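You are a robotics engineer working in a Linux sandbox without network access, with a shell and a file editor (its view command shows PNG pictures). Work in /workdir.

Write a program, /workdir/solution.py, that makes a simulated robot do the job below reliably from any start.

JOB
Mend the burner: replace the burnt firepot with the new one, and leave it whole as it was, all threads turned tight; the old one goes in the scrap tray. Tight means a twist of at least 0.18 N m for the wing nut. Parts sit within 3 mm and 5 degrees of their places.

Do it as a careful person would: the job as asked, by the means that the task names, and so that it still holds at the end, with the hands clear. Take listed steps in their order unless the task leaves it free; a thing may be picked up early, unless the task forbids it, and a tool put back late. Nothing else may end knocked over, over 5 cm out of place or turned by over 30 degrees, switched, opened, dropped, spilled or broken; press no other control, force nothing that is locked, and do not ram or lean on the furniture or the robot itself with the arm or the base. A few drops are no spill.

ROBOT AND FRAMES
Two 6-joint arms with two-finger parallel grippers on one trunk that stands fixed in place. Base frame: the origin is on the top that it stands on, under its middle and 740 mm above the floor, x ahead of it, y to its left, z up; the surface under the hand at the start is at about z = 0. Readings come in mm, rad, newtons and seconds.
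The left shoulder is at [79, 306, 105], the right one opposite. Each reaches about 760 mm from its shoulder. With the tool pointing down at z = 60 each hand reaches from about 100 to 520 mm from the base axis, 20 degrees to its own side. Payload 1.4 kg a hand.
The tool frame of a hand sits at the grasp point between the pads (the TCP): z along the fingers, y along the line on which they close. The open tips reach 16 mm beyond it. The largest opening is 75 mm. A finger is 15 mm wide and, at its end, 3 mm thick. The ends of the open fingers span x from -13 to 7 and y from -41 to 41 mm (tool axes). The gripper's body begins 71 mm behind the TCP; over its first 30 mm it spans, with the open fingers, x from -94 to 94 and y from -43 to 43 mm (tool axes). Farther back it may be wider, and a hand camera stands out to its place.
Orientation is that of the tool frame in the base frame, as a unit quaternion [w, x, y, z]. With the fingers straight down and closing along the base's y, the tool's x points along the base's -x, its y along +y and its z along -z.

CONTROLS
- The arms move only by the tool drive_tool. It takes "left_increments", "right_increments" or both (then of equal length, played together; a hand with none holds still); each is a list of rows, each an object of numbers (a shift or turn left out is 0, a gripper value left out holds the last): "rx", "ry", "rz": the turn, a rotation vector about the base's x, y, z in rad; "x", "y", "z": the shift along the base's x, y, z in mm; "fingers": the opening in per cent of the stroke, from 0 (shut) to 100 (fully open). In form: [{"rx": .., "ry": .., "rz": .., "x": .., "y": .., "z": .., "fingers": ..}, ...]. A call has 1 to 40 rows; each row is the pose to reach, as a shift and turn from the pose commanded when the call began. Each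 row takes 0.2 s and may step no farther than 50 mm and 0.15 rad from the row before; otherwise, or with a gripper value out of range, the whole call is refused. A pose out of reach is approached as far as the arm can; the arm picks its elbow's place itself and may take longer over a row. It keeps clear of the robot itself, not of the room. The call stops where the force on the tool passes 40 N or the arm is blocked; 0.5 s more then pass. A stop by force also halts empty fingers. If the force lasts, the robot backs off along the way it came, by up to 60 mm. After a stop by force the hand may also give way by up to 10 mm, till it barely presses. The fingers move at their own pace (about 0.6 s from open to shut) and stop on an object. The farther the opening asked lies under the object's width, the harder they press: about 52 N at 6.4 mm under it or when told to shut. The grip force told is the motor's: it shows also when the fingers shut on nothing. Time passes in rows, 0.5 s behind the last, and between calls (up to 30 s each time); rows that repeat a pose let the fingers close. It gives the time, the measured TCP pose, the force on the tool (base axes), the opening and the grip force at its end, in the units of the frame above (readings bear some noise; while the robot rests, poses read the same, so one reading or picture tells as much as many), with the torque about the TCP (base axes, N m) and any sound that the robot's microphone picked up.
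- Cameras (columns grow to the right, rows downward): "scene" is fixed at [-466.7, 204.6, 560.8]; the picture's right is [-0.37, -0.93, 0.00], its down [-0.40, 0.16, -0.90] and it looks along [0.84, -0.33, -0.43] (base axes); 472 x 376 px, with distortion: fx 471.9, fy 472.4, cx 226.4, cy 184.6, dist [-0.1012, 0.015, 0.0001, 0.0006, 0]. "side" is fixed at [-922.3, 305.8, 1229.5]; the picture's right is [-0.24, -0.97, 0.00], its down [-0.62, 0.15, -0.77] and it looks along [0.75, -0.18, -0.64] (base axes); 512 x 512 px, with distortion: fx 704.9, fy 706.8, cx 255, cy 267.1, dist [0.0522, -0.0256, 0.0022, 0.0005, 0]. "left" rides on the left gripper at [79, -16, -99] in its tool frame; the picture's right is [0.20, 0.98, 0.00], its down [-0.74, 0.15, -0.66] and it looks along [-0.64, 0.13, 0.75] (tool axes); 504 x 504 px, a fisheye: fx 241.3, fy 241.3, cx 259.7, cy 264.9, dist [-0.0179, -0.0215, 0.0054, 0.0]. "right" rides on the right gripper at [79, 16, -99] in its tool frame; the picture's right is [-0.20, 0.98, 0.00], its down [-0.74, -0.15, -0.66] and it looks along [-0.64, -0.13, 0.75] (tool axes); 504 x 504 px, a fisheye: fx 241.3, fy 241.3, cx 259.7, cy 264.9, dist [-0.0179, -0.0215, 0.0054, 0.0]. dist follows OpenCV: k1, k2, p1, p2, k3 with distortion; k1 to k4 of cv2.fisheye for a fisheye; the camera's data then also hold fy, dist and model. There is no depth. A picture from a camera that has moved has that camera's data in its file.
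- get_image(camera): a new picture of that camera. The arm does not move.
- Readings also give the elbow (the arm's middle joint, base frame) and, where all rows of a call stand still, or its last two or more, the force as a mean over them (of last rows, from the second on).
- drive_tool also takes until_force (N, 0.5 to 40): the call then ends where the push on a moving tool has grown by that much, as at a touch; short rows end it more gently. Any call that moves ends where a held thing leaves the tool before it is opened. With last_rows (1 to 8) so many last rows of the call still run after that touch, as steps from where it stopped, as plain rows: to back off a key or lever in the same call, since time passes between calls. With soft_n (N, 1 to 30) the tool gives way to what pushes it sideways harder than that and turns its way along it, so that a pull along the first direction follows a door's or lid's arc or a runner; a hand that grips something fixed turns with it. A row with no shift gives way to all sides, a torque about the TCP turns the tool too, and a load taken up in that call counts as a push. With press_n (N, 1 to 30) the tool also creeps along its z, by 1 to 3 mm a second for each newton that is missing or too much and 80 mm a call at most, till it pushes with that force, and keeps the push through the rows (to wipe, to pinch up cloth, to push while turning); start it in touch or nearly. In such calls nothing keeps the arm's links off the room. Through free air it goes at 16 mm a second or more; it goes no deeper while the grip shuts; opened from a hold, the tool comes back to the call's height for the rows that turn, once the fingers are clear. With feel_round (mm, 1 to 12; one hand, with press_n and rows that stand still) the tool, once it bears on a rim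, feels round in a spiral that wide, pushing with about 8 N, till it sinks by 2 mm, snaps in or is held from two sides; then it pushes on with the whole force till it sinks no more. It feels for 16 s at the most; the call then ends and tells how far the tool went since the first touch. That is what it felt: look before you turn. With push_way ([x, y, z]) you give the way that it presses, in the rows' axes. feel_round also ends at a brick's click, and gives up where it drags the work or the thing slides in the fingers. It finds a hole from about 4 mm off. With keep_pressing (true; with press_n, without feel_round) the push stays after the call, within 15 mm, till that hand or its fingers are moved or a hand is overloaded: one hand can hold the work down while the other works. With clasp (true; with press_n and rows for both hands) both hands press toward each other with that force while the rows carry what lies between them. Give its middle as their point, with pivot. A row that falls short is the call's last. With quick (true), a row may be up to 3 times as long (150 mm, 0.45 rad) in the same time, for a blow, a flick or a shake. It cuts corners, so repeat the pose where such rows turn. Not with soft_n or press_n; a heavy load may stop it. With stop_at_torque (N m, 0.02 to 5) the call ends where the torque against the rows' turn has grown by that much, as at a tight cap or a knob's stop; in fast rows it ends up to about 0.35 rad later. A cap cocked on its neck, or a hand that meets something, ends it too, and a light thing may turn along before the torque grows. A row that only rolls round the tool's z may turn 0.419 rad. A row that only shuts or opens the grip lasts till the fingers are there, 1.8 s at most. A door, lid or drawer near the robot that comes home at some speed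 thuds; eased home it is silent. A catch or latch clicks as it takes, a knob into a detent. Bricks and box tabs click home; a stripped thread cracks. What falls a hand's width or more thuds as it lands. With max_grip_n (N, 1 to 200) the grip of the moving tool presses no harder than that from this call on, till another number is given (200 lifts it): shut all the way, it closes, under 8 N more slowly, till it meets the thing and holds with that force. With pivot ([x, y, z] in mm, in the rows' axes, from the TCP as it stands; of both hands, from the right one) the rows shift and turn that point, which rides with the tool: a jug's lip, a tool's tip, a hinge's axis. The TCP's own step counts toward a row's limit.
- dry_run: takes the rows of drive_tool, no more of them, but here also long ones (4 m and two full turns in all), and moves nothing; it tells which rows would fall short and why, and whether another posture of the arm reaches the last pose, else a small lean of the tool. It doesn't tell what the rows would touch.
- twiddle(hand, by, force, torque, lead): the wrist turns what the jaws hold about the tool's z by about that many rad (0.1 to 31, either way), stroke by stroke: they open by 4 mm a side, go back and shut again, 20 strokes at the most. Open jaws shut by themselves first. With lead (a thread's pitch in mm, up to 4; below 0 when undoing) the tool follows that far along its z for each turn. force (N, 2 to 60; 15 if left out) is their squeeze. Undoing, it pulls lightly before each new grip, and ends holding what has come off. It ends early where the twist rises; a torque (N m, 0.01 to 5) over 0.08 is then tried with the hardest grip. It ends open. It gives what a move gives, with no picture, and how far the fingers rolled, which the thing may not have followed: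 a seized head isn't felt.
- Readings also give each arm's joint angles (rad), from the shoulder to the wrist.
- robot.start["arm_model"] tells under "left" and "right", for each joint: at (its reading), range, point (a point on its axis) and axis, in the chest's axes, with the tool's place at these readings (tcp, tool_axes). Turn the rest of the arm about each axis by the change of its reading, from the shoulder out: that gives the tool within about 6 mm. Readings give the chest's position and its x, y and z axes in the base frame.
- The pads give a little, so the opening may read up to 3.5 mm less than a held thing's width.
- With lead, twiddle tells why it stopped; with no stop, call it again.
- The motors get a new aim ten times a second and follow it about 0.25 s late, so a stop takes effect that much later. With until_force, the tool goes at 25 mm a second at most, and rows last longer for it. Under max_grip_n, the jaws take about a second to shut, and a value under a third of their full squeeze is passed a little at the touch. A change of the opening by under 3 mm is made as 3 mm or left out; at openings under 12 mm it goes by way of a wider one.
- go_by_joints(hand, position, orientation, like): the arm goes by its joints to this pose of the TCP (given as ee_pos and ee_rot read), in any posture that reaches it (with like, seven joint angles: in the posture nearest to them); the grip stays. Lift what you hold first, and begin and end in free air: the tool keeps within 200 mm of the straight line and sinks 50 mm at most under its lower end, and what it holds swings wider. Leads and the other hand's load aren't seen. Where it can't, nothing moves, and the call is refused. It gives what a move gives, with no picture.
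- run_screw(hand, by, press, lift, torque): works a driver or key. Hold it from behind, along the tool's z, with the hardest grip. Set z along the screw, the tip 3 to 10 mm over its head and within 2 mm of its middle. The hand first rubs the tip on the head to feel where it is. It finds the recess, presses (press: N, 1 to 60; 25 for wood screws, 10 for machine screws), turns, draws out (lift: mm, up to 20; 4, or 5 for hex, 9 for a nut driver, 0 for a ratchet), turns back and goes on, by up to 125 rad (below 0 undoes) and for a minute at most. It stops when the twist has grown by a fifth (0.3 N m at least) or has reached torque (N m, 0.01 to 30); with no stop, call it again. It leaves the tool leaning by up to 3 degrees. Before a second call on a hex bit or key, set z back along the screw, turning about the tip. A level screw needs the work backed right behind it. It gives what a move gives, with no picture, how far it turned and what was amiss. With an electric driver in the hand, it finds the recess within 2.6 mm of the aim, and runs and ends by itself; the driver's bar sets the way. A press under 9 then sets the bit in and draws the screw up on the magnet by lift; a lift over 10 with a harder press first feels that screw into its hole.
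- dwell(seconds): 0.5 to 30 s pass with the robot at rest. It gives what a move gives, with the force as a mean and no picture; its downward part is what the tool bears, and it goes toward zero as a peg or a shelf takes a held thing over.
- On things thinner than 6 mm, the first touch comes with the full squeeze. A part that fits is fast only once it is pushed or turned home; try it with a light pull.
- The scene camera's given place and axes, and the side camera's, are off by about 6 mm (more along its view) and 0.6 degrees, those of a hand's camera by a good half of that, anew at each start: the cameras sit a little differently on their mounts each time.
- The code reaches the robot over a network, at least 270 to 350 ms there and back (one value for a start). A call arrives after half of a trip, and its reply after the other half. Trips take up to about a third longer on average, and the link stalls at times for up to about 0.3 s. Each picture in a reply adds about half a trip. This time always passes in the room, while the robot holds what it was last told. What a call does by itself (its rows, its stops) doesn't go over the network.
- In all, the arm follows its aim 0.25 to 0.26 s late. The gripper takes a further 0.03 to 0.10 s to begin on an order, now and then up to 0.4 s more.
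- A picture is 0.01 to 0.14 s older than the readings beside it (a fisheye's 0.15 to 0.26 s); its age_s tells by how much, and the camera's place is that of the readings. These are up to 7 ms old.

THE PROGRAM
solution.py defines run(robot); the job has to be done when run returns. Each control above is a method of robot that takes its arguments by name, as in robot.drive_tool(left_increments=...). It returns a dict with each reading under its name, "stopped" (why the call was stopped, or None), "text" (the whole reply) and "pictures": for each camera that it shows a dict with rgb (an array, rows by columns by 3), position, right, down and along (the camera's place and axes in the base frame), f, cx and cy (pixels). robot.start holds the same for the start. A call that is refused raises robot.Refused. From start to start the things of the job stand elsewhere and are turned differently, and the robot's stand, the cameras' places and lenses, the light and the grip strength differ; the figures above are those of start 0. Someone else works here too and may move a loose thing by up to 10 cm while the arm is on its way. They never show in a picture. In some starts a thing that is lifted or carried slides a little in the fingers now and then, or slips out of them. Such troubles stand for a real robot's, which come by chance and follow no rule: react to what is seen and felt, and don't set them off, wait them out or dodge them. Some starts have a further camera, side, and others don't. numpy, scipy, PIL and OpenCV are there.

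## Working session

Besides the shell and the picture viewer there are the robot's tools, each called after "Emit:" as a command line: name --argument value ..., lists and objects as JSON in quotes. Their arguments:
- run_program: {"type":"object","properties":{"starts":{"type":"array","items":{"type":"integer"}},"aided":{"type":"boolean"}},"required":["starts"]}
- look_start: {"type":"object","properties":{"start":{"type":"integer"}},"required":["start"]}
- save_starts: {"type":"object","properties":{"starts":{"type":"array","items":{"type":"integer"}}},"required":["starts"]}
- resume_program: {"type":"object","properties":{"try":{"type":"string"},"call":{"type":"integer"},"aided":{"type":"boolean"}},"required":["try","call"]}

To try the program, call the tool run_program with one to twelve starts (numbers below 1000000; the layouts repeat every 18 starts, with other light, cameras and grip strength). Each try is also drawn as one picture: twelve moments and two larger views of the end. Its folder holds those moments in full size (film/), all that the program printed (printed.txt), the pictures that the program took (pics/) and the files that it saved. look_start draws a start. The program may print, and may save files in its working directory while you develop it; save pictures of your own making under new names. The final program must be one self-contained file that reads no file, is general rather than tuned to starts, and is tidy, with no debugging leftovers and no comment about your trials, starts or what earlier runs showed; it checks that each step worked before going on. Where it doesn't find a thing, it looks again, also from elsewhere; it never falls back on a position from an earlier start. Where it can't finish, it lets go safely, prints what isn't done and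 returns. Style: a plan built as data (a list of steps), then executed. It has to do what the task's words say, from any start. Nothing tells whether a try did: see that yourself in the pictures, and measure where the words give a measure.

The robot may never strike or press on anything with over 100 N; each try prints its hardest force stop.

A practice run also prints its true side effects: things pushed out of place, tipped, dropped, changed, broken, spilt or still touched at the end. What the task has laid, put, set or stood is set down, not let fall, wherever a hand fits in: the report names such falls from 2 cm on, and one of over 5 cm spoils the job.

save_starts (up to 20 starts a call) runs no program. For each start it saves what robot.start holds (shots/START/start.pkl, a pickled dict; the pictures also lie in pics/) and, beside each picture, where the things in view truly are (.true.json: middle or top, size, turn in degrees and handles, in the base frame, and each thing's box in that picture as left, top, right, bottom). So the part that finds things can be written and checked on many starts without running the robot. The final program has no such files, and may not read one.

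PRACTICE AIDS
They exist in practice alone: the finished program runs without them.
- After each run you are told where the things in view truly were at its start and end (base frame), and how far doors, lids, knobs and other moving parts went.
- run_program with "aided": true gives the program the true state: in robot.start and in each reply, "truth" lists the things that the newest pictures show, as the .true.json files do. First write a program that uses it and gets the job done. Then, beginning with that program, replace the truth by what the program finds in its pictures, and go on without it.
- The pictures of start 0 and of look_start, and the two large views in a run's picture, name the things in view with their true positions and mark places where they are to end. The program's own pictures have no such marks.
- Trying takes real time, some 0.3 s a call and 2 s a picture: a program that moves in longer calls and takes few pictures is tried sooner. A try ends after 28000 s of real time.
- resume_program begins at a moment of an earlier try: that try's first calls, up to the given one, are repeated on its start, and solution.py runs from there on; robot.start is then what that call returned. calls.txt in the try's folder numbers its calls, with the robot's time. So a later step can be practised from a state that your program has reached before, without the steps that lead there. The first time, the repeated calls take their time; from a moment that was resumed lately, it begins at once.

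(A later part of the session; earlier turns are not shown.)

```bash
cd /workdir && wc -l src/*.py && cat build.sh && cat rp.py && cat jb.py && cat src/rec.py src/z_dev.py
```

```text
   253 src/a_geom.py
   136 src/b_fit.py
    90 src/c_arm.py
    91 src/d_models.py
   301 src/e_hand.py
   285 src/f_room.py
   414 src/g_sight.py
   697 src/h_job.py
    43 src/i_plan.py
    22 src/rec.py
   101 src/z_dev.py
  2433 total
#!/bin/bash
# usage: build.sh final | build.sh dev [run n] | build.sh to FILE
cd /workdir
core() { first=1; for f in src/[a-i]_*.py; do [ $first ] || { echo; echo; }; first=; cat $f; done; }
if [ "$1" = final ]; then core > solution.py; exit; fi
if [ -n "$2" ]; then R="REPLAY=('/workdir/runs/$2/log.pkl',$3)"; else R="REPLAY=None"; fi
(core; cat src/rec.py; echo "$R"; echo "DROPS=${DROPS:-None}"; cat src/z_dev.py) > solution.py
"""rp.py RUN N: plays a run's log back through its own program up to call N, and pickles the job as it stood before that call."""
import sys,os,pickle,types
run,stops=sys.argv[1],[int(a) for a in sys.argv[2:]]
M=types.ModuleType('solution'); sys.modules['solution']=M
exec(compile(open(f'/workdir/runs/{run}/solution.py').read(),'solution.py','exec'),M.__dict__)
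d=f'/tmp/rp/{run}'; os.makedirs(d,exist_ok=True); os.chdir(d)
M.Dev.out=open('notes.txt','w'); rec=M.Dev.rec=M.Recorder(None,(f'/workdir/runs/{run}/log.pkl',10**6))
class Tap:
    start=rec.start; Refused=rec.Refused
    def __getattr__(s,name):
        def call(**k):
            i=len(rec.log)
            if i in stops:
                job=M.Dev.job
                for h in job.hands: h.robot=None
                pickle.dump(job,open(f'/tmp/rp/{run}_{i}.pkl','wb'))
                for h in job.hands: h.robot=s
                old=rec.old[i][1]; key=next((a for a in k if a.endswith('increments')),None)
                print(i,'same' if not key or abs(k[key][-1]['x']-old[key][-1]['x'])<.01 else 'DIFFERS',flush=True)
                if i==max(stops): os._exit(0)
            return getattr(rec,name)(**k)
        return call
M._run(Tap())
"""job(run,i): a pickled job, under the present solution.py."""
import sys,pickle,types,numpy as np
np.set_printoptions(precision=2,suppress=True,linewidth=170)
M=types.ModuleType('solution'); sys.modules['solution']=M
src=open('/workdir/solution.py').read(); exec(compile(src[:src.index('import pickle as _pk')] if 'import pickle as _pk' in src else src,'solution.py','exec'),M.__dict__)
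globals().update({k:v for k,v in M.__dict__.items() if not k.startswith('__')})
def job(run,i):
    j=pickle.load(open(f'/tmp/rp/{run}_{i}.pkl','rb'))
    for t in j.things.values():
        if t.lies:
            new={'pot':POT_LIES,'bar':BAR_LIES,'nut':NUT_LIES}[t.name[-3:]]; t.lie=new[[l is t.lie for l in t.lies].index(True)]; t.lies=new
    return j
import pickle as _pk, time as _tm
class Recorder:
    """Development only: keeps every call and reply; can first play back an earlier log."""
    def __init__(self, robot, replay=None):
        self.robot=robot; self.Refused=robot.Refused if robot else ValueError; self.old=[]
        if replay:
            self.old=_pk.load(open(replay[0],'rb'))[:replay[1]+1]
        self.start=self.old[0][2] if replay else robot.start
        self.log=[('start',{},self.start)]
    def __getattr__(self,name):
        def call(**k):
            i=len(self.log)
            if i<len(self.old):
                assert self.old[i][0]==name,(i,name,self.old[i][0])
                self.log.append(self.old[i]); return self.old[i][2]
            if self.robot is None: raise SystemExit('end of log')
            r=getattr(self.robot,name)(**k); self.log.append((name,k,r)); return r
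        return call
    @property
    def live(self): return len(self.log)>=len(self.old)
    def save(self):
        if self.robot is not None: _pk.dump(self.log,open('log.pkl','wb'))
# ---- development only
import traceback as _tb
class Dev:
    out=None; rec=None; job=None; depth=0; hook=None
    names={'burner':'burner base','old pot':'burnt firepot','new pot':'new firepot','bar':'baffle bar','first nut':'wing nut','second nut':'wing nut','tray':'scrap tray','leaflet':'leaflet'}
def _f(v,n=1): return '['+' '.join('%.*f'%(n,x) for x in np.ravel(v))+']'
def _p(P): return _f(np.r_[P[:3,3],np.degrees([yaw_of(P),tilt_of(P)])])
def note(*a):
    L=Dev.rec.log; t=next((r['t'] for _,_,r in reversed(L) if 't' in r),0)
    print(len(L)-1,round(t),' '*Dev.depth+str(a[0]),*a[1:],file=Dev.out,flush=True)
def _truth(thing):
    r=Dev.rec.log[-1][2]; c=[t for t in r.get('truth',[]) if t['name']==Dev.names.get(thing.name) and 'centre' in t]
    if not c: return ''
    P=thing.pose; mid=thing.place
    t=min(c,key=lambda t:norm(t['centre']-mid)); T=flat(*t['centre'][:2],np.radians(t['yaw']),t['centre'][2])@frame((0,-15*(thing.name=='burner'),0))
    return 'err '+_f(np.r_[mid-T[:3,3],np.degrees(wrap(yaw_of(P)-yaw_of(T),np.pi))],0)+' tilt%s'%t['tilt']
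def _short(a):
    return a.name if isinstance(a,Thing) else a.side if isinstance(a,Hand) else '' if isinstance(a,(np.ndarray,Seat,list,Strokes,Way)) or callable(a) else '%.2f'%a if isinstance(a,float) else str(a)[:12]
def _trace(cls,name,after=None):
    old=getattr(cls,name)
    def new(self,*a,**k):
        if not after: note(name,*filter(None,map(_short,a)))
        Dev.depth+=1; t0=_tm.process_time()
        try: r=old(self,*a,**k)
        except Exception as e:
            if not getattr(e,'noted',0): note('!!',repr(e)[:200]); e.noted=1
            raise
        finally: Dev.depth-=1
        if after: note(name,after(self,r,*a,**k),'cpu%.1f'%(_tm.process_time()-t0) if _tm.process_time()-t0>1.5 else '')
        return r
    new.__name__=name; setattr(cls,name,new); return new
_fits=[]
def _keep(name):
    old=getattr(Eyes,name)
    def new(self,p,t): f=old(self,p,t); _fits.append((name,f)); return f
    setattr(Eyes,name,new)
_keep('expected'); _keep('elsewhere')
_see=Eyes.see
def _see2(self,p,t):
    del _fits[:]; before=self.view(p,t)[0]; t0=_tm.process_time(); r=_see(self,p,t); after=self.view(p,t)[0]; d=apart(before,after)
    note('see',t.name,'OK' if r else 'NO',*['%s%.2f/%.0f/c%.0f%s'%(n[:2],f.share,f.count,f.cost,'/%.2f'%f.colour if n[1]=='l' else '') for n,f in _fits],'d',_f(np.r_[d[:3],np.degrees(d[3:])]),
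         'loc' if t.holder else 'at',_p(t.local) if not isinstance(t.holder,Hand) else _f(np.r_[t.local[:3,3],np.degrees(turn_of(t.local@frame(axes=DOWN)))]),_truth(t),'cpu%.1f'%(_tm.process_time()-t0) if _tm.process_time()-t0>1.5 else '')
    if Dev.hook: Dev.hook(self,p,t,list(_fits),before)
    return r
Eyes.see=_see2
for _n in 'wake survey search look_for come_to aim pick set_down park take tip fetch lay_aside discard fit_in come_to_nut take_off unscrew start_thread screw_on recover give_up rest'.split():
    _o=getattr(Job,_n); _w=_trace(Job,_n)
    PLAN[:]=[s._replace(action=_w) if s.action is _o else s for s in PLAN]
_trace(Job,'ways',lambda s,r,t,*a:' '.join('%s%.1f/%.0f'%(h.side[0],c,np.degrees(np.pi-tilt_of(g.pose))) for c,h,g in r[:3]))
_trace(Eyes,'track_down',lambda s,r,p,t,reach:'%s %s reach %d %s inb %s lie %s %s'%(t.name,r,reach,_p(t.pose),_f(carry(inv(Dev.job.burner.pose),t.place),0),t.lie.tilt,_truth(t)))
_trace(Job,'free_spot',lambda s,r,*a:None if r is None else _p(r))
_trace(Job,'tighten',lambda s,r,st,n,e:'%s enough %.2f read %.2f'%(r,e,st.hand.torque[2]))
_trace(Job,'seated',lambda s,r,t,seat:'%s %s'%(r,_p(inv(flat(seat.x,0,0,seat.z))@inv(seat.support.pose)@t.pose)))
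_trace(Job,'taken',lambda s,r,h,t,g:'%s gap %.1f lean %.0f'%(h.side,h.gap,np.degrees(np.pi-tilt_of(g))))
_trace(Job,'set_nut',lambda s,r,n,seat,y,h:'%.2f '%h+'gap %.1f tq %.2f F%s %s'%(s.busy.gap,s.busy.torque[2],_f(s.busy.force,0),_truth(n)) if s.busy else '')
_trace(Eyes,'discover',lambda s,r,p,t:'%s %s %s %s'%(t.name,r,_p(t.pose),_truth(t)))
_trace(Room,'way',lambda s,r,h,*a:'%s vias %d gap %.0f'%(h.side,len(r[0])-1,r[1]))
_trace(Hand,'find_mount',lambda s,r,*a:_f(s.mount[:3,3]))
_trace(Hand,'reach',lambda s,r,P,*a,**k:'miss %.1f'%s.miss(P)+' '+_f(s.tool[:3,3]-P[:3,3])+' F'+_f(s.force,0))
_trace(Hand,'wiggle',lambda s,r,P,*a:_f(s.tool[:3,3]-P[:3,3])+' F'+_f(s.force,0))
_trace(Hand,'lower',lambda s,r,*a,**k:'%.1f'%r+' F'+_f(s.force,0))
_trace(Strokes,'comes_up',lambda s,r,y,h:'%s %.1f F%s'%(r,s.hand.tool[2,3]-s.pose(y,h)[2,3],_f(s.hand.force,0)))
_send=Hand.send
def _send2(self,*a,**k):
    r=_send(self,*a,**k)
    if r: note('STOP',self.side,str(r)[:90],'F',_f(self.force,0),'tq%.2f'%self.torque[2])
    return r
Hand.send=_send2
_init=Job.__init__
def _init2(self,r): Dev.job=self; _init(self,r)
Job.__init__=_init2
# test drops, for practice runs only
import os as _os
Dev.pending=None; Dev.done=set()
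def _arm():
    start=int(_os.getcwd().split('start')[-1]) if 'start' in _os.getcwd() else 0
    Dev.rng=np.random.default_rng(start); old=Job.taken
    def taken(self,hand,thing,grasp):
        old(self,hand,thing,grasp); Dev.pending=None
        if (thing.name,Dev.step<6) not in Dev.done:
            Dev.done.add((thing.name,Dev.step<6))
            if start>17 and Dev.rng.random()<DROPS.get((thing.name,Dev.step<6),0): Dev.pending=int(Dev.rng.choice([Dev.rng.integers(5,11),Dev.rng.integers(5,11),Dev.rng.integers(5,24)]))
    Job.taken=taken; send=Hand.send
    def send3(self,poses,opening=None,*a,**k):
        if Dev.pending is None or not self.load or opening is not None: return send(self,poses,opening,*a,**k)
        if len(poses)<Dev.pending: Dev.pending-=len(poses); return send(self,poses,opening,*a,**k)
        n,Dev.pending=Dev.pending,None; send(self,poses[:n],opening,*a,**k); t=self.load
        note('TESTDROP',t.name,_p(t.pose),'in burner',_p(inv(Dev.job.burner.pose)@t.pose))
        send(self,[self.command]*3,min(self.gap+6,75)); send(self,[self.command]*3,0); return 'test drop'
    Hand.send=send3
    def stepper(i,a):
        def f(*x): Dev.step=i; return a(*x)
        return f
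    PLAN[:]=[s._replace(action=stepper(i,s.action)) for i,s in enumerate(PLAN)]
if DROPS: _arm(); TRIES=7
_run=run
def run(robot):
    Dev.out=open('notes.txt','w'); Dev.rec=Recorder(robot,REPLAY); Dev.depth=0
    try: _run(Dev.rec)
    except Exception: note('CRASH',_tb.format_exc()); print('CRASH',_tb.format_exc()[-300:])
    finally: Dev.rec.save()
```

```bash
cd /workdir && cat src/h_job.py | sed -n 1,360p
```

```text
# ---------------------------------------------------------------- turning a nut

STROKE_OPENING, THREAD_START, TIGHT = 55.0, 93.3, 0.3


class Strokes:
    """A hand's half turns about a stud, between the tool's yaws low and high in the burner's frame."""

    def __init__(self, hand, seat, grasp, low):
        self.hand, self.seat, self.low, self.high = hand, seat, low, low + np.pi
        self.take(grasp)

    def take(self, grasp):
        self.grasp = flat(0, 0, -yaw_of(grasp @ frame(axes=DOWN))) @ grasp

    def upright(self, yaw, height):
        """The tool's pose at this yaw, with the nut's underside at this height."""
        return self.seat.support.pose @ flat(self.seat.x, 0, yaw, height) @ self.grasp

    def pose(self, yaw, height):
        """That pose, or one leant a little where the arm can't take it."""
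        return self.hand.leaning(self.upright(yaw, height), 0.13, 0.02)

    def sweep(self, yaws, heights, step):
        """Joint goals from the first yaw and height to the second, in turns of at most step."""
        shares = paced(int(abs(yaws[1] - yaws[0]) / step) + 2)
        return [self.hand.posture(self.pose(np.interp(k, (0, 1), yaws), np.interp(k, (0, 1), heights))) for k in shares]

    def swing(self, yaws, height):
        """Open, and go round the nut for a new grip."""
        over = height + 3
        goals = self.sweep(yaws, (over, over), 0.38) + [self.hand.posture(self.pose(yaws[1], height))]
        self.hand.go(goals, STROKE_OPENING, wait=2, quick=True)

    def comes_up(self, yaw, height):
        """Pull lightly; tells whether the nut comes along."""
        self.hand.go(self.sweep((yaw, yaw), (height, height + 10), 1), free=False)
        return self.hand.tool[2, 3] - self.pose(yaw, height)[2, 3] > 6


# ---------------------------------------------------------------- the job

# A place on a support: x and z there, the poses that fit with a cost for each, and the height at which a thing enters.
Seat = namedtuple("Seat", "support x z poses entry")

# A hand and a grasp with which something can be done, and what that costs.
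Way = namedtuple("Way", "cost hand grasp")

# Views over the table, as the arm's swing toward the middle and the hand's roll.
OVERVIEWS = ([(0, 1.92), (0.7, 1.92), (0.7, -1.92), (0, -1.92)],
             [(-0.6, 1.92), (0.35, 1.2), (1.1, 1.92), (1.1, -1.92), (0.35, -1.2), (-0.6, -1.92)])

# Shifts of the aim, in the thing's axes, for one try after another at a close fit.
PECKS = [(0, 0), (0, 0), (1.2, 0), (-1.2, 0), (0, 1.2), (0, -1.2), (2.4, 0), (-2.4, 0)]


def tray_poses():
    """Poses of a pot in the tray, each with a cost: in its middle, or else toward an end or a side."""
    foot, poses = ring(80, 44, 4, 0), []
    for yaw in np.radians(np.arange(0, 360, 15)):
        play = np.array([62, 47]) - 9 - (foot @ spin(yaw).T).max(0)[:2]
        for shift in np.array(list(itertools.product((0, -1, 1), repeat=2))) * play:
            if not shift.any() or play.min() > -3:
                poses.append((1.5 * abs(np.sin(yaw)) ** 0.5 + 10 * shift.any(), flat(*shift, yaw, TRAY_FLOOR)))
    return sorted(poses, key=first)


class Job:
    """The steps of the plan. Each starts from whatever state things are in, so it can be tried again."""

    def __init__(self, robot):
        belief = Belief()
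        self.hands = [Hand(robot, side, belief) for side in ("left", "right")]
        self.things = {thing.name: thing for thing in (
            Thing("burner", base_shape(), belief, (180, 104, BASE_TOP), top=BASE_TOP),
            Thing("old pot", pot_shape(), belief, (88, 52, POT_HEIGHT), POT_LIES, 38, 1.0),
            Thing("new pot", pot_shape(), belief, (88, 52, POT_HEIGHT), POT_LIES, 38, 1.0),
            Thing("bar", bar_shape(), belief, (164, 28, 5), BAR_LIES, 22, 0.7),
            Thing("first nut", nut_shape(), belief, (13, 13, 9), NUT_LIES, 22),
            Thing("second nut", nut_shape(), belief, (13, 13, 9), NUT_LIES, 22),
            Thing("tray", tray_shape(), belief, (130, 100, 22), top=TRAY_FLOOR, red=True),
            Thing("leaflet", leaflet_shape(), belief, margin=18),
            Thing("stand", stand_shape(), belief))}
        self.burner = burner = self.things["burner"]
        self.seats = {
            "pocket": Seat(burner, 0, POT_SEAT, [(0, flat(0, 0, yaw, POT_SEAT)) for yaw in (0, np.pi)], BASE_TOP - POT_SEAT),
            "pillars": Seat(burner, 0, BAR_SEAT, [(3 * yaw, flat(0, 0, yaw, BAR_SEAT)) for yaw in (0, np.pi)],
                            STUD_TOP - BAR_SEAT),
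            "first stud": Seat(burner, -STUD_X, NUT_SEAT, None, STUD_TOP - NUT_SEAT),
            "second stud": Seat(burner, STUD_X, NUT_SEAT, None, STUD_TOP - NUT_SEAT),
            "tray": Seat(self.things["tray"], 0, TRAY_FLOOR, tray_poses(), None)}
        for name, seat in (("old pot", "pocket"), ("bar", "pillars"), ("first nut", "first stud"),
                           ("second nut", "second stud")):
            self.things[name].set(burner, flat(self.seats[seat].x, 0, 0, self.seats[seat].z))
        self.things["stand"].set(None, np.eye(4))
        self.room = Room(self.hands, list(self.things.values()))
        self.eyes = Eyes(belief, list(self.things.values()), burner)
        self.random = np.random.default_rng(0)
        self.busy = None
        self.failed = []

    # -- looking

    def wake(self):
        """Draw the hands back from the things, and lift them."""
        for hand in self.hands:
            foot = hand.linkage.foot[:3, 3]
            away = 120 * unit((foot - hand.tool[:3, 3]) * [1, 1, 0]) + [0, 28 * np.sign(foot[1]), 30]
            hand.go(hand.line(frame(away) @ hand.tool))
        self.rest()

    def rest(self):
        for hand in self.hands:
            self.room.settle(hand)

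    def overview(self, views):
        pictures = []
        for hand, (swing, roll) in itertools.product(self.hands, views):
            self.room.travel(hand, high_posture(-swing * np.sign(hand.linkage.foot[1, 3]), roll))
            pictures.append(hand.look())
        return pictures

    def survey(self):
        """Find burner, tray, new pot and leaflet, and chart the free table."""
        pictures, wanted = [], [self.things[name] for name in ("burner", "tray", "new pot")]
        for views in OVERVIEWS:
            pictures += self.overview(views)
            for hand in self.hands:
                hand.find_mount(pictures)
            wanted = [thing for thing in wanted if not self.eyes.discover(pictures, thing)]
            if not wanted:
                break
        else:
            raise Trouble("I can't find the " + " and the ".join(thing.name for thing in wanted))
        views = [(picture, picture.pose_at(self.eyes.belief.mean)) for picture in pictures]
        bare = bare_table(views)
        self.eyes.free_table = CELL * ndimage.distance_transform_edt(np.pad(bare > 0.5, 1))[1:-1, 1:-1]
        pose, score = leaflet_pose(views, bare)
        if score > 0.45:
            self.things["leaflet"].set(None, pose)

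    def watch(self, hand, *things):
        """Take a picture, and learn from it about these things and the hand's load; tells whether the last one shows."""
        if hand.load and not hand.holds(hand.load):
            raise Trouble("the %s has left the fingers" % hand.load.name)
        picture, shows = hand.look(), False
        for thing in filter(None, (hand.load, *things)):
            shows = self.eyes.see(picture, thing)
        return shows

    def viewpoints(self, hands, place, height):
        """Up to three postures of one of the hands, from which it sees a place from different sides."""
        def postures(hand):
            bearing = np.arctan2(*(place - hand.linkage.foot[:3, 3])[1::-1])
            for roll in np.array([1.7, 0, -1.7]) + self.random.uniform(-0.2, 0.2, 3):
                for more, back in ((0, 0), (30, 0), (30, 60), (70, 0), (70, 130), (120, 220)):
                    pose = frame(place + spin(bearing) @ [-back, 0, height + more], spin(bearing + roll) @ DOWN)
                    posture, room = hand.solve(hand.leaning(pose))
                    if room > 0.03 and self.room.clearance(hand, posture)[0] > 25:
                        yield posture, 5 - (more + back) / 100 - abs(np.pi - tilt_of(hand.linkage.tool(posture)))
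                        break

        views = {hand: list(postures(hand)) for hand in hands}
        hand = max(hands, key=lambda hand: sum(worth for _, worth in views[hand]) + (hand is self.busy))
        return [(hand, posture) for posture, _ in views[hand]]

    def pictures_of(self, place, height):
        """Pictures of a place from several sides, with the tool this high over it."""
        pictures = []
        for self.busy, posture in self.viewpoints(self.hands, place, height):
            self.room.travel(self.busy, posture, STROKE)
            pictures.append(self.eyes.fix_view(self.busy.look(), self.burner))
        return pictures

    def search(self, part):
        """Find a part that has fallen or isn't where it was, and see how it lies."""
        last = part.pose
        pictures = self.pictures_of(part.place * [1, 1, 0], 185)
        for reach in (200, 420):
            if self.eyes.track_down(pictures, part, reach):
                if self.eyes.track_down(self.pictures_of(part.place, 45 + part.rise), part, 70):
                    return
            part.set(None, last)
            part.lose()
            pictures += self.overview(OVERVIEWS[0]) if reach < 400 else []
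        raise Trouble("I can't find the " + part.name)

    def look_for(self, hand, thing):
        """Look from several sides round the last place of a thing that wasn't there."""
        for looker in [hand] + [other for other in self.hands if other is not hand and not hand.load]:
            for _, posture in self.viewpoints([looker], thing.place * [1, 1, 0], 185):
                self.room.travel(looker, posture)
                if self.watch(looker, thing):
                    return
        raise Trouble("I can't find the " + thing.name)

    def check(self, hand, thing):
        """See that a thing shows unless it is hidden; else look for it, or note that it must be searched for."""
        if not self.watch(hand, thing) and self.room.hidden(hand, hand.tool, thing) < 0.4:
            if thing.lies:
                thing.lose()
            else:
                self.recover()
                self.look_for(hand, thing)
            raise Trouble("the %s wasn't in sight" % thing.name)

    def come_to(self, hand, goal, thing, height, opening=None):
        """Bring a hand this far over goal(), a tool pose that goes with the thing, and see that the thing is there."""
        planned, self.busy = goal(), hand
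        self.room.travel(hand, hand.solve(hand.leaning(raised(planned, height)))[0], opening)
        self.check(hand, thing)
        if norm(goal()[:3, 3] - planned[:3, 3]) > 25 or hand.solve(goal())[1] < 0.005:
            raise Trouble("the %s isn't where it was" % thing.name)

    def aim(self, hand, goal, thing, within, looks=3, free=True):
        """Move to goal(), a tool pose that goes with the thing, and trim by pictures till it is this near."""
        for _ in range(looks):
            planned = goal()
            hand.reach(planned, within, free=free)
            self.check(hand, thing)
            if norm(goal()[:3, 3] - planned[:3, 3]) > 15:
                raise Trouble("the %s isn't where it was" % thing.name)
            if hand.miss(goal()) < 1.2 * within:
                return
        hand.reach(goal(), within, free=free)

    # -- choosing hands, grasps and places

    def effort(self, hand, thing, grasp, pose, support=None, held=False):
        """How awkward it is to take or leave a thing at this pose."""
        tool = pose @ grasp.pose
        return self.room.effort(hand, [tool, withdrawn(tool, thing.rise)], grasp.hold.opening, thing, support,
                                thing.load(inv(grasp.pose)) if held else None)

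    def way_in(self, hand, thing, grasp, seat):
        """The least effort with which this grasp serves a seat, and the pose or the strokes that go with it."""
        best = np.inf, None
        if seat.poses:
            askew = 22 * max(np.pi - tilt_of(grasp.pose) - 0.5, 0) if seat.entry else 0
            for cost, pose in seat.poses:
                if cost + askew < best[0]:
                    cost += askew + self.effort(hand, thing, grasp, seat.support.pose @ pose, seat.support, True)
                    best = min(best, (cost, pose), key=first)
            return best
        outward = carry(seat.support.pose, [seat.x, 0, 0]) - hand.linkage.foot[:3, 3]
        low = np.arctan2(outward[1], outward[0]) - yaw_of(seat.support.pose) - np.pi / 2
        for shift in (0, -0.2, 0.2, -0.35, 0.35):
            if abs(shift) < best[0]:
                strokes = Strokes(hand, seat, grasp.pose, low + shift)
                stops = list(itertools.product(strokes.low + np.linspace(0, np.pi, 9), (seat.z + 17, seat.z)))
                cost = abs(shift) + self.room.effort(hand, (strokes.pose(*stop) for stop in stops), STROKE_OPENING, thing,
                                                     seat.support)
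                if cost < best[0]:
                    cost += 100 * max(norm(apart(strokes.upright(*stop), strokes.pose(*stop))[3:]) for stop in stops)
                best = min(best, (cost, strokes), key=first)
        return best

    def ways(self, thing, lie, price=lambda hand, grasp: 0):
        """The ways to hold a thing that lies so, cheapest first, where price tells what comes on top."""
        ways = [Way(cost + (hand is not self.busy) + price(hand, grasp), hand, grasp)
                for hand in self.hands for cost, grasp in thing.grasps(lie)]
        ways = sorted((way for way in ways if way.cost < np.inf), key=first)
        if not ways:
            raise Trouble("no hand reaches the place of the " + thing.name)
        return ways

    def ways_to(self, thing, seat):
        return self.ways(thing, thing.lies[0], lambda hand, grasp: self.way_in(hand, thing, grasp, seat)[0])

    def ways_to_tip(self, thing):
        """The ways to hold a lying thing with which it can be let go a step nearer to standing."""
        def price(_, grasp):
            body, fingers = over_table(thing.resting(thing.lie.release) @ grasp.pose, grasp.hold.opening)
            return (max(22 - body, 0) / 9) ** 2 + max(-fingers, 0) if body > 0 and fingers > -4.5 else np.inf

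        return self.ways(thing, thing.lie, price)

    def best_pick(self, thing, ways, pose, support=None, bound=np.inf):
        """Of these ways, the one in which a thing at this pose is taken best."""
        best = Way(bound, None, None)
        for (cost, hand, grasp), narrow in itertools.product(ways, (False, True)):
            if narrow:
                cost, grasp = cost + 4, Grasp(grasp.pose, grasp.hold._replace(opening=grasp.hold.width + 9))
            tool = pose @ grasp.pose
            if cost < best.cost:
                cost += self.effort(hand, thing, grasp, pose, support)
            if cost < best.cost and not thing.held:
                cost += 8 * sum(norm(apart(tool, other) * [1, 1, 1, 50, 50, 50]) < 15 for other in self.failed)
                cost += 8 * self.room.hidden(hand, withdrawn(tool, thing.rise), thing.holder or thing)
            best = min(best, Way(cost, hand, grasp), key=first)
        return best

    def free_spot(self, thing, tilt, onward=None):
        """A pose on the free table at which a held thing can be left at this tilt, and then be taken in an onward way."""
        hand, grasp, rest = thing.holder, thing.grasp, thing.resting(tilt)
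        body, fingers = over_table(rest @ grasp.pose, grasp.hold.opening)
        if min(body, fingers) < -6.5:
            return None
        rest = raised(rest, max(-fingers, 0))
        size = np.ptp(carry(rest, thing.corners), axis=0)[:2]
        spots = plane([(120, -600), (620, 600)], 25).reshape(-1, 3)
        spots = spots[on_map(self.eyes.free_table, spots) > 30 + size.min() / 2]
        poses = np.array([flat(x, y, yaw) for x, y, _ in spots for yaw in np.arange(0, 2 * np.pi, np.pi / 6)])
        cover = plane([-size / 2, size / 2], size.min() / 2, 10).reshape(-1, 3)
        points = np.einsum("nij,kj->nki", poses[:, :3, :3], cover) + poses[:, None, :3, 3]
        gaps = [other.distance(points) for other in self.room.obstacles() if other.holder is None]
        gaps = np.min(gaps + [on_map(self.eyes.free_table, points) + 15], 0).min(1)
        costs = np.linalg.norm(poses[:, :3, 3] - hand.tool[:3, 3], axis=1) / 200 + (np.maximum(100 - gaps, 0) / 35) ** 2
        for other in self.hands:
            costs += np.maximum(260 - np.linalg.norm((poses - other.linkage.foot)[:, :2, 3], axis=1), 0) / 25
        best, least = None, np.inf
        for i in np.flatnonzero(gaps > 35)[np.argsort(costs[gaps > 35])]:
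            if costs[i] + (onward[0].cost if onward else 0) > least:
                break
            cost = costs[i] + self.effort(hand, thing, grasp, poses[i] @ rest, held=True)
            if onward and cost < least:
                way = self.best_pick(thing, onward, poses[i] @ rest, bound=least - cost)
                cost += way.cost if way.hand else np.inf
            if cost < least:
                best, least = poses[i] @ rest, cost
        return best

    # -- taking and leaving

    def pick(self, thing, way):
        def goal():
            return thing.pose @ way.grasp.pose

        hand, hold, mark = way.hand, way.grasp.hold, thing.holder or thing
        self.failed.append(goal())
        self.come_to(hand, goal, mark, thing.rise + 35, hold.opening)
        self.aim(hand, lambda: withdrawn(goal(), thing.rise), mark, 1.8, looks=2)
        tips = over_table(goal(), hold.opening)[1]
        if tips - thing.underside < 1.5 and not (thing.standing and hold.leans):
            # What lies so low is caught only with the fingertips right down on its ground.
            self.aim(hand, lambda: withdrawn(goal(), 8), mark, 1.1, looks=2)
            if hand.lower(goal(), (-1, -4, -7)) > 7:
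                raise Trouble("the fingers don't get down to the " + thing.name)
            hand.relax()
        else:
            self.aim(hand, goal, mark, 1.1, looks=2, free=tips > 6)
        hand.grip(hold.width + 7)
        hand.grip(0)
        thing.width = hold.width if hold.leans else max(hand.gap, 4)
        if not hand.holds(thing):
            thing.lose()
            raise Trouble("the fingers missed the " + thing.name)
        self.taken(hand, thing, nudged(way.grasp.pose, apart(goal(), hand.tool) * [1, 0, 1, 0, 1, 0]))
        if hand.drive(hand.line(raised(hand.tool, thing.rise), 8), free=False):
            thing.lose()
            hand.load = None
            raise Trouble("the %s didn't come along" % thing.name)
        self.failed.pop()
        self.watch(hand)
        hand.rise(25)

    def taken(self, hand, thing, grasp):
        thing.set(hand, inv(grasp), (1.0, 0.3, 1.0), (0.5, 1.5, 8 if thing.lie is NUT_LIES[0] else 0.5))
        hand.load = thing
```

```bash
cd /workdir && cat src/e_hand.py
```

```text
# ---------------------------------------------------------------- what is known

class Trouble(Exception):
    """A step didn't go as planned."""


class Belief:
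    """A Kalman filter; its users each own a part of the mean."""

    def __init__(self):
        self.mean, self.cover = np.zeros(0), np.zeros((0, 0))

    def add(self, spread):
        self.mean = np.r_[self.mean, np.zeros(len(spread))]
        self.cover = block_diag(self.cover, np.diag(np.square(spread)))
        return np.arange(len(self.mean))[-len(spread):]

    def loosen(self, part, cover):
        self.cover[np.ix_(part, part)] += cover

    def fade(self, part, keep, spread):
        """Forget a share of what is known of a part whose own spread is given."""
        self.mean[part] *= keep
        self.cover[part] *= keep
        self.cover[:, part] *= keep
        self.loosen(part, np.diag(np.square(spread)) * (1 - keep ** 2))

    def slope(self, pose_at, part):
        """How a pose that depends on this part of the mean changes with it."""
        pose, slope = pose_at(self.mean), np.zeros((6, len(self.mean)))
        for i in part:
            slope[:, i] = apart(pose, pose_at(self.mean + 1e-4 * (np.arange(len(self.mean)) == i))) * 1e4
        return slope

    def surprise(self, slope, off, noise):
        return off @ np.linalg.solve(slope @ self.cover @ slope.T + noise, off)

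    def learn(self, slope, off, noise):
        gain = self.cover @ slope.T @ np.linalg.inv(slope @ self.cover @ slope.T + noise)
        self.mean = self.mean + gain @ off
        self.cover = self.cover - gain @ slope @ self.cover
        self.cover = (self.cover + self.cover.T) / 2


# ---------------------------------------------------------------- one arm, its hand and its camera

FRICTION = np.array([0.0045, 0.011, 0.009, 0.005, 0.006, 0.007])
SOFTNESS = np.array([0, 0.04, 0.054, 0.25, 0.25, 0.25]) / 1000
BIAS, DRIFT = np.full(6, 0.004), np.array([1.0] * 3 + [0.003] * 3)
BACKLASH = np.array([0.003, 0.0008, 0.0005, 0.001, 0.0013, 0.001])
JITTER = np.array([0.6] * 3 + [0.002] * 3)
ERRORS = np.r_[np.radians([1.3, 1.1, 1.0, 1.8, 1.6, 2.5]), 1.0, 0.6, 1.2, [0.003] * 3]
STROKE = 75.0
HELD_BACK = "held back from a pose out of reach"


def paced(count):
    """Shares of a way for rows that start and end gently; none is longer than 1 / count."""
    steps = np.r_[0.4, 0.75, np.ones(max(count - 2, 0)), 0.65, 0.3] if count > 2 else np.ones(count)
    return np.cumsum(steps) / steps.sum()


class Hand:
    """Moves one arm and keeps an estimate of where its fingers truly are.

    The shared belief holds what sets the true tool apart from the read one: an offset for each joint,
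    a fixed step at the tool, and a step that changes with the posture. The hand's own belief holds what sets
    the readings apart from the commands, friction aside: a bias for each joint, a drift of the commanded
    pose, and the sag under a load."""

    def __init__(self, robot, side, belief):
        self.robot, self.side, self.belief = robot, side, belief
        self.linkage = Linkage(robot.start, side)
        self.geared = self.linkage.angles(robot.start[side + "_joint angles"])
        self.take(robot.start)
        self.command = self.linkage.tool(self.angles)
        self.opening = self.gap
        self.load = None
        self.barred = []
        self.servo = Belief()
        self.bias, self.drift, heft = self.servo.add(BIAS), self.servo.add(DRIFT), self.servo.add([0.3])
        self.servo.mean[heft] = 1.0
        self.mount = inv(self.command) @ Picture(robot.start["pictures"][side]).pose
        self.part = belief.add(np.r_[ERRORS, JITTER])
        belief.mean[self.part[[2, 3, 6]]] = -0.01, 0.015, -0.7

    def take(self, reply):
        self.angles = self.linkage.angles(reply[self.side + "_joint angles"])
        self.geared = np.clip(self.geared, self.angles - BACKLASH, self.angles + BACKLASH)
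        self.force = np.array(reply[self.side + "_force"], float)
        self.torque = np.array(reply[self.side + "_ft_torque"], float)
        self.gap = float(reply[self.side + "_finger_gap"])

    def pose_at(self, mean, angles=None):
        errors = mean[self.part]
        angles = self.geared if angles is None else angles
        return nudged(self.linkage.tool(angles + errors[:6]), errors[6:12] + errors[12:])

    @property
    def tool(self):
        return self.pose_at(self.belief.mean)

    @property
    def burden(self):
        """Balls that cover the load, in the tool's frame."""
        return self.load.load(self.load.local) if self.load else None

    def solve(self, pose):
        """The readings at which the tool truly has this pose, and their distance from the joints' ends."""
        errors = self.belief.mean[self.part]
        angles, stretch = self.linkage.solve(pose @ inv(nudged(np.eye(4), errors[6:12] + errors[12:])))
        angles = angles - errors[:6]
        barred = [np.abs(angles - posture)[:4].max() - 0.25 for posture in self.barred]
        return angles, min(self.linkage.room(angles), stretch, *barred)

    def leaning(self, pose, most=1.0, room=0.04):
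        """The pose, leant outward about the pads as little as gives the joints this room, or else the most room."""
        pads, tried = carry(pose, PAD * UP), []
        about = np.cross(unit((pads - self.linkage.foot[:3, 3]) * [1, 1, 0]), UP)
        for lean in np.arange(0, most ** 0.5, 0.04) ** 2:
            leant = frame(pads, turn(about * lean) @ pose[:3, :3]) @ frame(-PAD * UP)
            left = self.solve(leant)[1]
            if left > room:
                return leant
            tried.append((min(left, 0.01) - 0.1 * lean, leant))
        return max(tried, key=first)[1]

    def posture(self, pose):
        """The readings for a pose, or for the nearest one that the arm can take."""
        return self.solve(self.leaning(pose, 0.3, 0.01))[0]

    def balls(self, angles, opening=None, load=None):
        """Middles and radii of the balls that cover arm, fingers and load, at one posture or an array of them."""
        at_tool = np.vstack([finger_balls(self.gap if opening is None else opening)] + ([] if load is None else [load]))
        balls = np.vstack([ARM_BALLS, np.c_[np.full(len(at_tool), 6), at_tool]])
        return self.linkage.balls(angles + self.belief.mean[self.part[:6]], balls), balls[:, 4]

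    # -- moving

    def sag_slope(self, angles):
        """How the readings' lag behind their aims depends on the hand's own belief, at this posture."""
        weight, middle = (self.load.weight, carry(self.load.local, self.load.middle)) if self.load else (0, UP)
        levers = self.linkage.rates(angles, middle)[2]
        return np.c_[np.eye(6), np.linalg.pinv(self.linkage.rates(angles, np.zeros(3))), -weight * SOFTNESS * levers]

    def sag(self, angles):
        return np.clip(self.sag_slope(angles) @ self.servo.mean, -0.08, 0.08)

    def aims(self, goals):
        """Joint aims that lead past these goals by the joints' friction, and the readings expected at the end."""
        last, lead = self.angles, self.linkage.solve(self.command)[0] + self.sag(self.angles) - self.angles
        lead = np.clip(lead, -1.4 * FRICTION, 1.4 * FRICTION)
        aims, geared = [], self.geared
        for goal in np.clip(goals, self.linkage.low, self.linkage.high):
            moving, way = np.abs(goal - geared) > 0.0012, np.sign(goal - geared)
            lead = np.where(moving, way * FRICTION, lead * 0.5)
            geared, last = np.where(moving, goal, geared), np.where(moving, goal + way * BACKLASH, last)
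            aims.append(np.clip(last + lead - self.sag(last), self.linkage.low + 0.004, self.linkage.high - 0.004))
        return aims, last

    def send(self, poses, opening=None, quick=False, **options):
        """Command these poses, one to a row where the step allows it; tells why the call stopped, or None."""
        rows, last = [], self.command
        for pose in poses:
            step = apart(last, pose)
            count = int(max(norm(step[:3]) / 49, norm(step[3:]) / 0.147) / (3 if quick else 1)) + 1
            rows += [between(last, pose, (k + 1) / count) for k in range(count)]
            last = pose
        if opening is not None:
            self.opening = opening
        if quick:
            options["quick"] = True
        for start in range(0, len(rows), 40):
            increments = []
            for pose in rows[start:start + 40]:
                step = np.r_[pose[:3, 3] - self.command[:3, 3], turn_of(pose[:3, :3] @ self.command[:3, :3].T)]
                increments.append(dict(zip(("x", "y", "z", "rx", "ry", "rz"), map(float, step))))
                if opening is not None:
                    increments[-1]["fingers"] = float(np.clip(100 * opening / STROKE, 0, 100))
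            reply = self.robot.drive_tool(**{self.side + "_increments": increments}, **options)
            self.take(reply)
            self.command = pose
            if "would meet" in reply["text"]:
                self.barred.append(self.linkage.solve(last)[0])
            if reply["stopped"] or "out of reach" in reply["text"]:
                self.servo.fade(self.drift, 0.0, 3 * DRIFT)
                sag = self.sag(self.angles) if self.load and self.holds(self.load) else np.zeros(6)
                self.command = self.linkage.tool(self.angles - sag + np.clip(sag, -FRICTION, FRICTION))
                return reply["stopped"] or HELD_BACK
        return None

    def drive(self, goals, opening=None, free=True, wait=0, **options):
        """Lead the readings along joint goals; in free air, learn from where they end."""
        before = self.angles
        moved = np.abs(goals[-1] - before) @ [1, 1, 1, 0.5, 0.5, 0.3]
        self.servo.fade(self.bias, np.exp(-3.7 * moved), BIAS)
        aims, expected = self.aims(goals)
        stopped = self.send([self.command] * wait + list(self.linkage.tool(np.array(aims))), opening, **options)
        lag = self.linkage.rates(self.angles, np.zeros(3))[:3] @ (self.angles - expected)
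        if free and not stopped and norm(np.r_[lag[:2], max(lag[2], 0)]) > 10 + 25 * (self.load.weight if self.load else 0):
            stopped = "blocked"
        elif free and not stopped:
            noise = np.where(np.abs(expected - before) > 0.001, 0.002, 0.006)
            self.servo.learn(self.sag_slope(self.angles), np.clip(self.angles - expected, -0.02, 0.02), np.diag(noise ** 2))
        self.belief.fade(self.part[12:], np.exp(-np.sqrt(20 * moved)), JITTER)
        self.belief.loosen(self.part[:12], np.diag(0.001 * moved * ERRORS ** 2))
        return stopped

    def line(self, pose, step=30.0):
        """Joint goals along the straight way to a pose."""
        origin = self.tool
        way = apart(origin, pose)
        count = int(max(norm(way[:3]) / step, norm(way[3:]) / 0.11)) + 1
        return [self.posture(between(origin, pose, share)) for share in paced(count)]

    def arc(self, origin, goal, step=42.0, swing=0.25):
        """Joint goals along the even turn of all joints from one posture to another."""
        poses = self.linkage.tool(np.linspace(origin, goal, 9))
        steps = np.array([apart(a, b) for a, b in zip(poses, poses[1:])]) * 8
        count = max(np.linalg.norm(steps[:, :3], axis=1).max() / step, np.linalg.norm(steps[:, 3:], axis=1).max() / swing)
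        return [origin + (goal - origin) * share for share in paced(int(count) + 1)]

    def miss(self, pose):
        """How far the tool is from a pose, in mm; its height counts less than its place and turn."""
        tool = self.tool
        return norm(np.r_[(pose[:3, 3] - tool[:3, 3]) * [1, 1, 0.5], 45 * apart(tool, pose)[3:]])

    def go(self, goals, opening=None, **options):
        way = [self.angles] + goals
        stopped = self.drive(goals, opening, **options)
        if stopped is HELD_BACK:
            self.drive(way[np.abs(np.array(goals) - self.angles).max(1).argmin()::-1][:5], free=False)
        if stopped:
            raise Trouble("the %s arm was %s" % (self.side, stopped))

    def reach(self, pose, within=1.2, step=20.0, tries=4, free=True):
        """Go straight to a pose, and trim till the tool is within so many mm of it."""
        pose = self.leaning(pose, 0.3, 0.01)
        for _ in range(tries):
            if self.miss(pose) < within:
                return
            self.go(self.line(pose, step), free=free)
        if self.miss(pose) > 5:
            raise Trouble("the %s arm was blocked" % self.side)

    def rise(self, height, step=15.0, free=True):
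        pose = (raised if self.load else withdrawn)(self.tool, height)
        self.go(self.line(self.leaning(pose, room=0.02), step), free=free)

    def lower(self, pose, heights):
        """Aim at these heights over a pose, till the tool bears on something; gives the height it is at."""
        for height in heights:
            stopped = self.drive(self.line(raised(pose, height), 5), free=False)
            if stopped or self.tool[2, 3] - pose[2, 3] > height + 5:
                break
        return self.tool[2, 3] - pose[2, 3]

    def wiggle(self, pose, point):
        """Go round a pose in a small spiral, with slight turns about the upright through a point."""
        angles = np.arange(24) * 0.8
        steps = [flat(*(0.8 + 0.1 * a) * spin(a)[:2, 0], 0.015 * np.sin(1.6 * a)) for a in angles] + [np.eye(4)]
        self.drive([self.posture(frame(point) @ step @ frame(-point) @ pose) for step in steps], free=False)

    def grip(self, opening):
        self.send([self.command] * 2, opening)

    def relax(self):
        self.drive([self.geared] * 3, free=False)

    def let_go(self, opening):
        """Neither push nor bear any more, then open."""
        self.load = None
        self.relax()
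        self.grip(opening)

    def holds(self, thing):
        return abs(self.gap - thing.width) < 2.5

    # -- looking

    def frame_picture(self, data):
        """A picture of this hand's camera, tied to the posture and the opening at which it was taken."""
        picture, angles = Picture(data), self.geared
        picture.part = self.part
        picture.pose_at = lambda mean: self.pose_at(mean, angles) @ self.mount
        picture.fingers = finger_shape(self.gap)
        picture.hand = self
        return picture

    def look(self):
        return self.frame_picture(self.robot.get_image(camera=self.side)["pictures"][self.side])

    def find_mount(self, pictures):
        """Set the camera's place on the hand from the picture that shows the fingers best."""
        pictures = [self.frame_picture(self.robot.start["pictures"][self.side])] + pictures
        guesses = [frame(depth * UP) @ inv(self.mount) for depth in (-16, -8, 0, 8, 16)]
        fits = [locate(picture, picture.fingers, guesses, doubt(5, 0.2, self.mount[:3, 3]), reach=28, tries=6)
                for picture in pictures if picture.hand is self]
        best = max(fits, key=lambda fit: fit.share)
        if best.share > 0.6:
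            self.mount = inv(best.pose)
```

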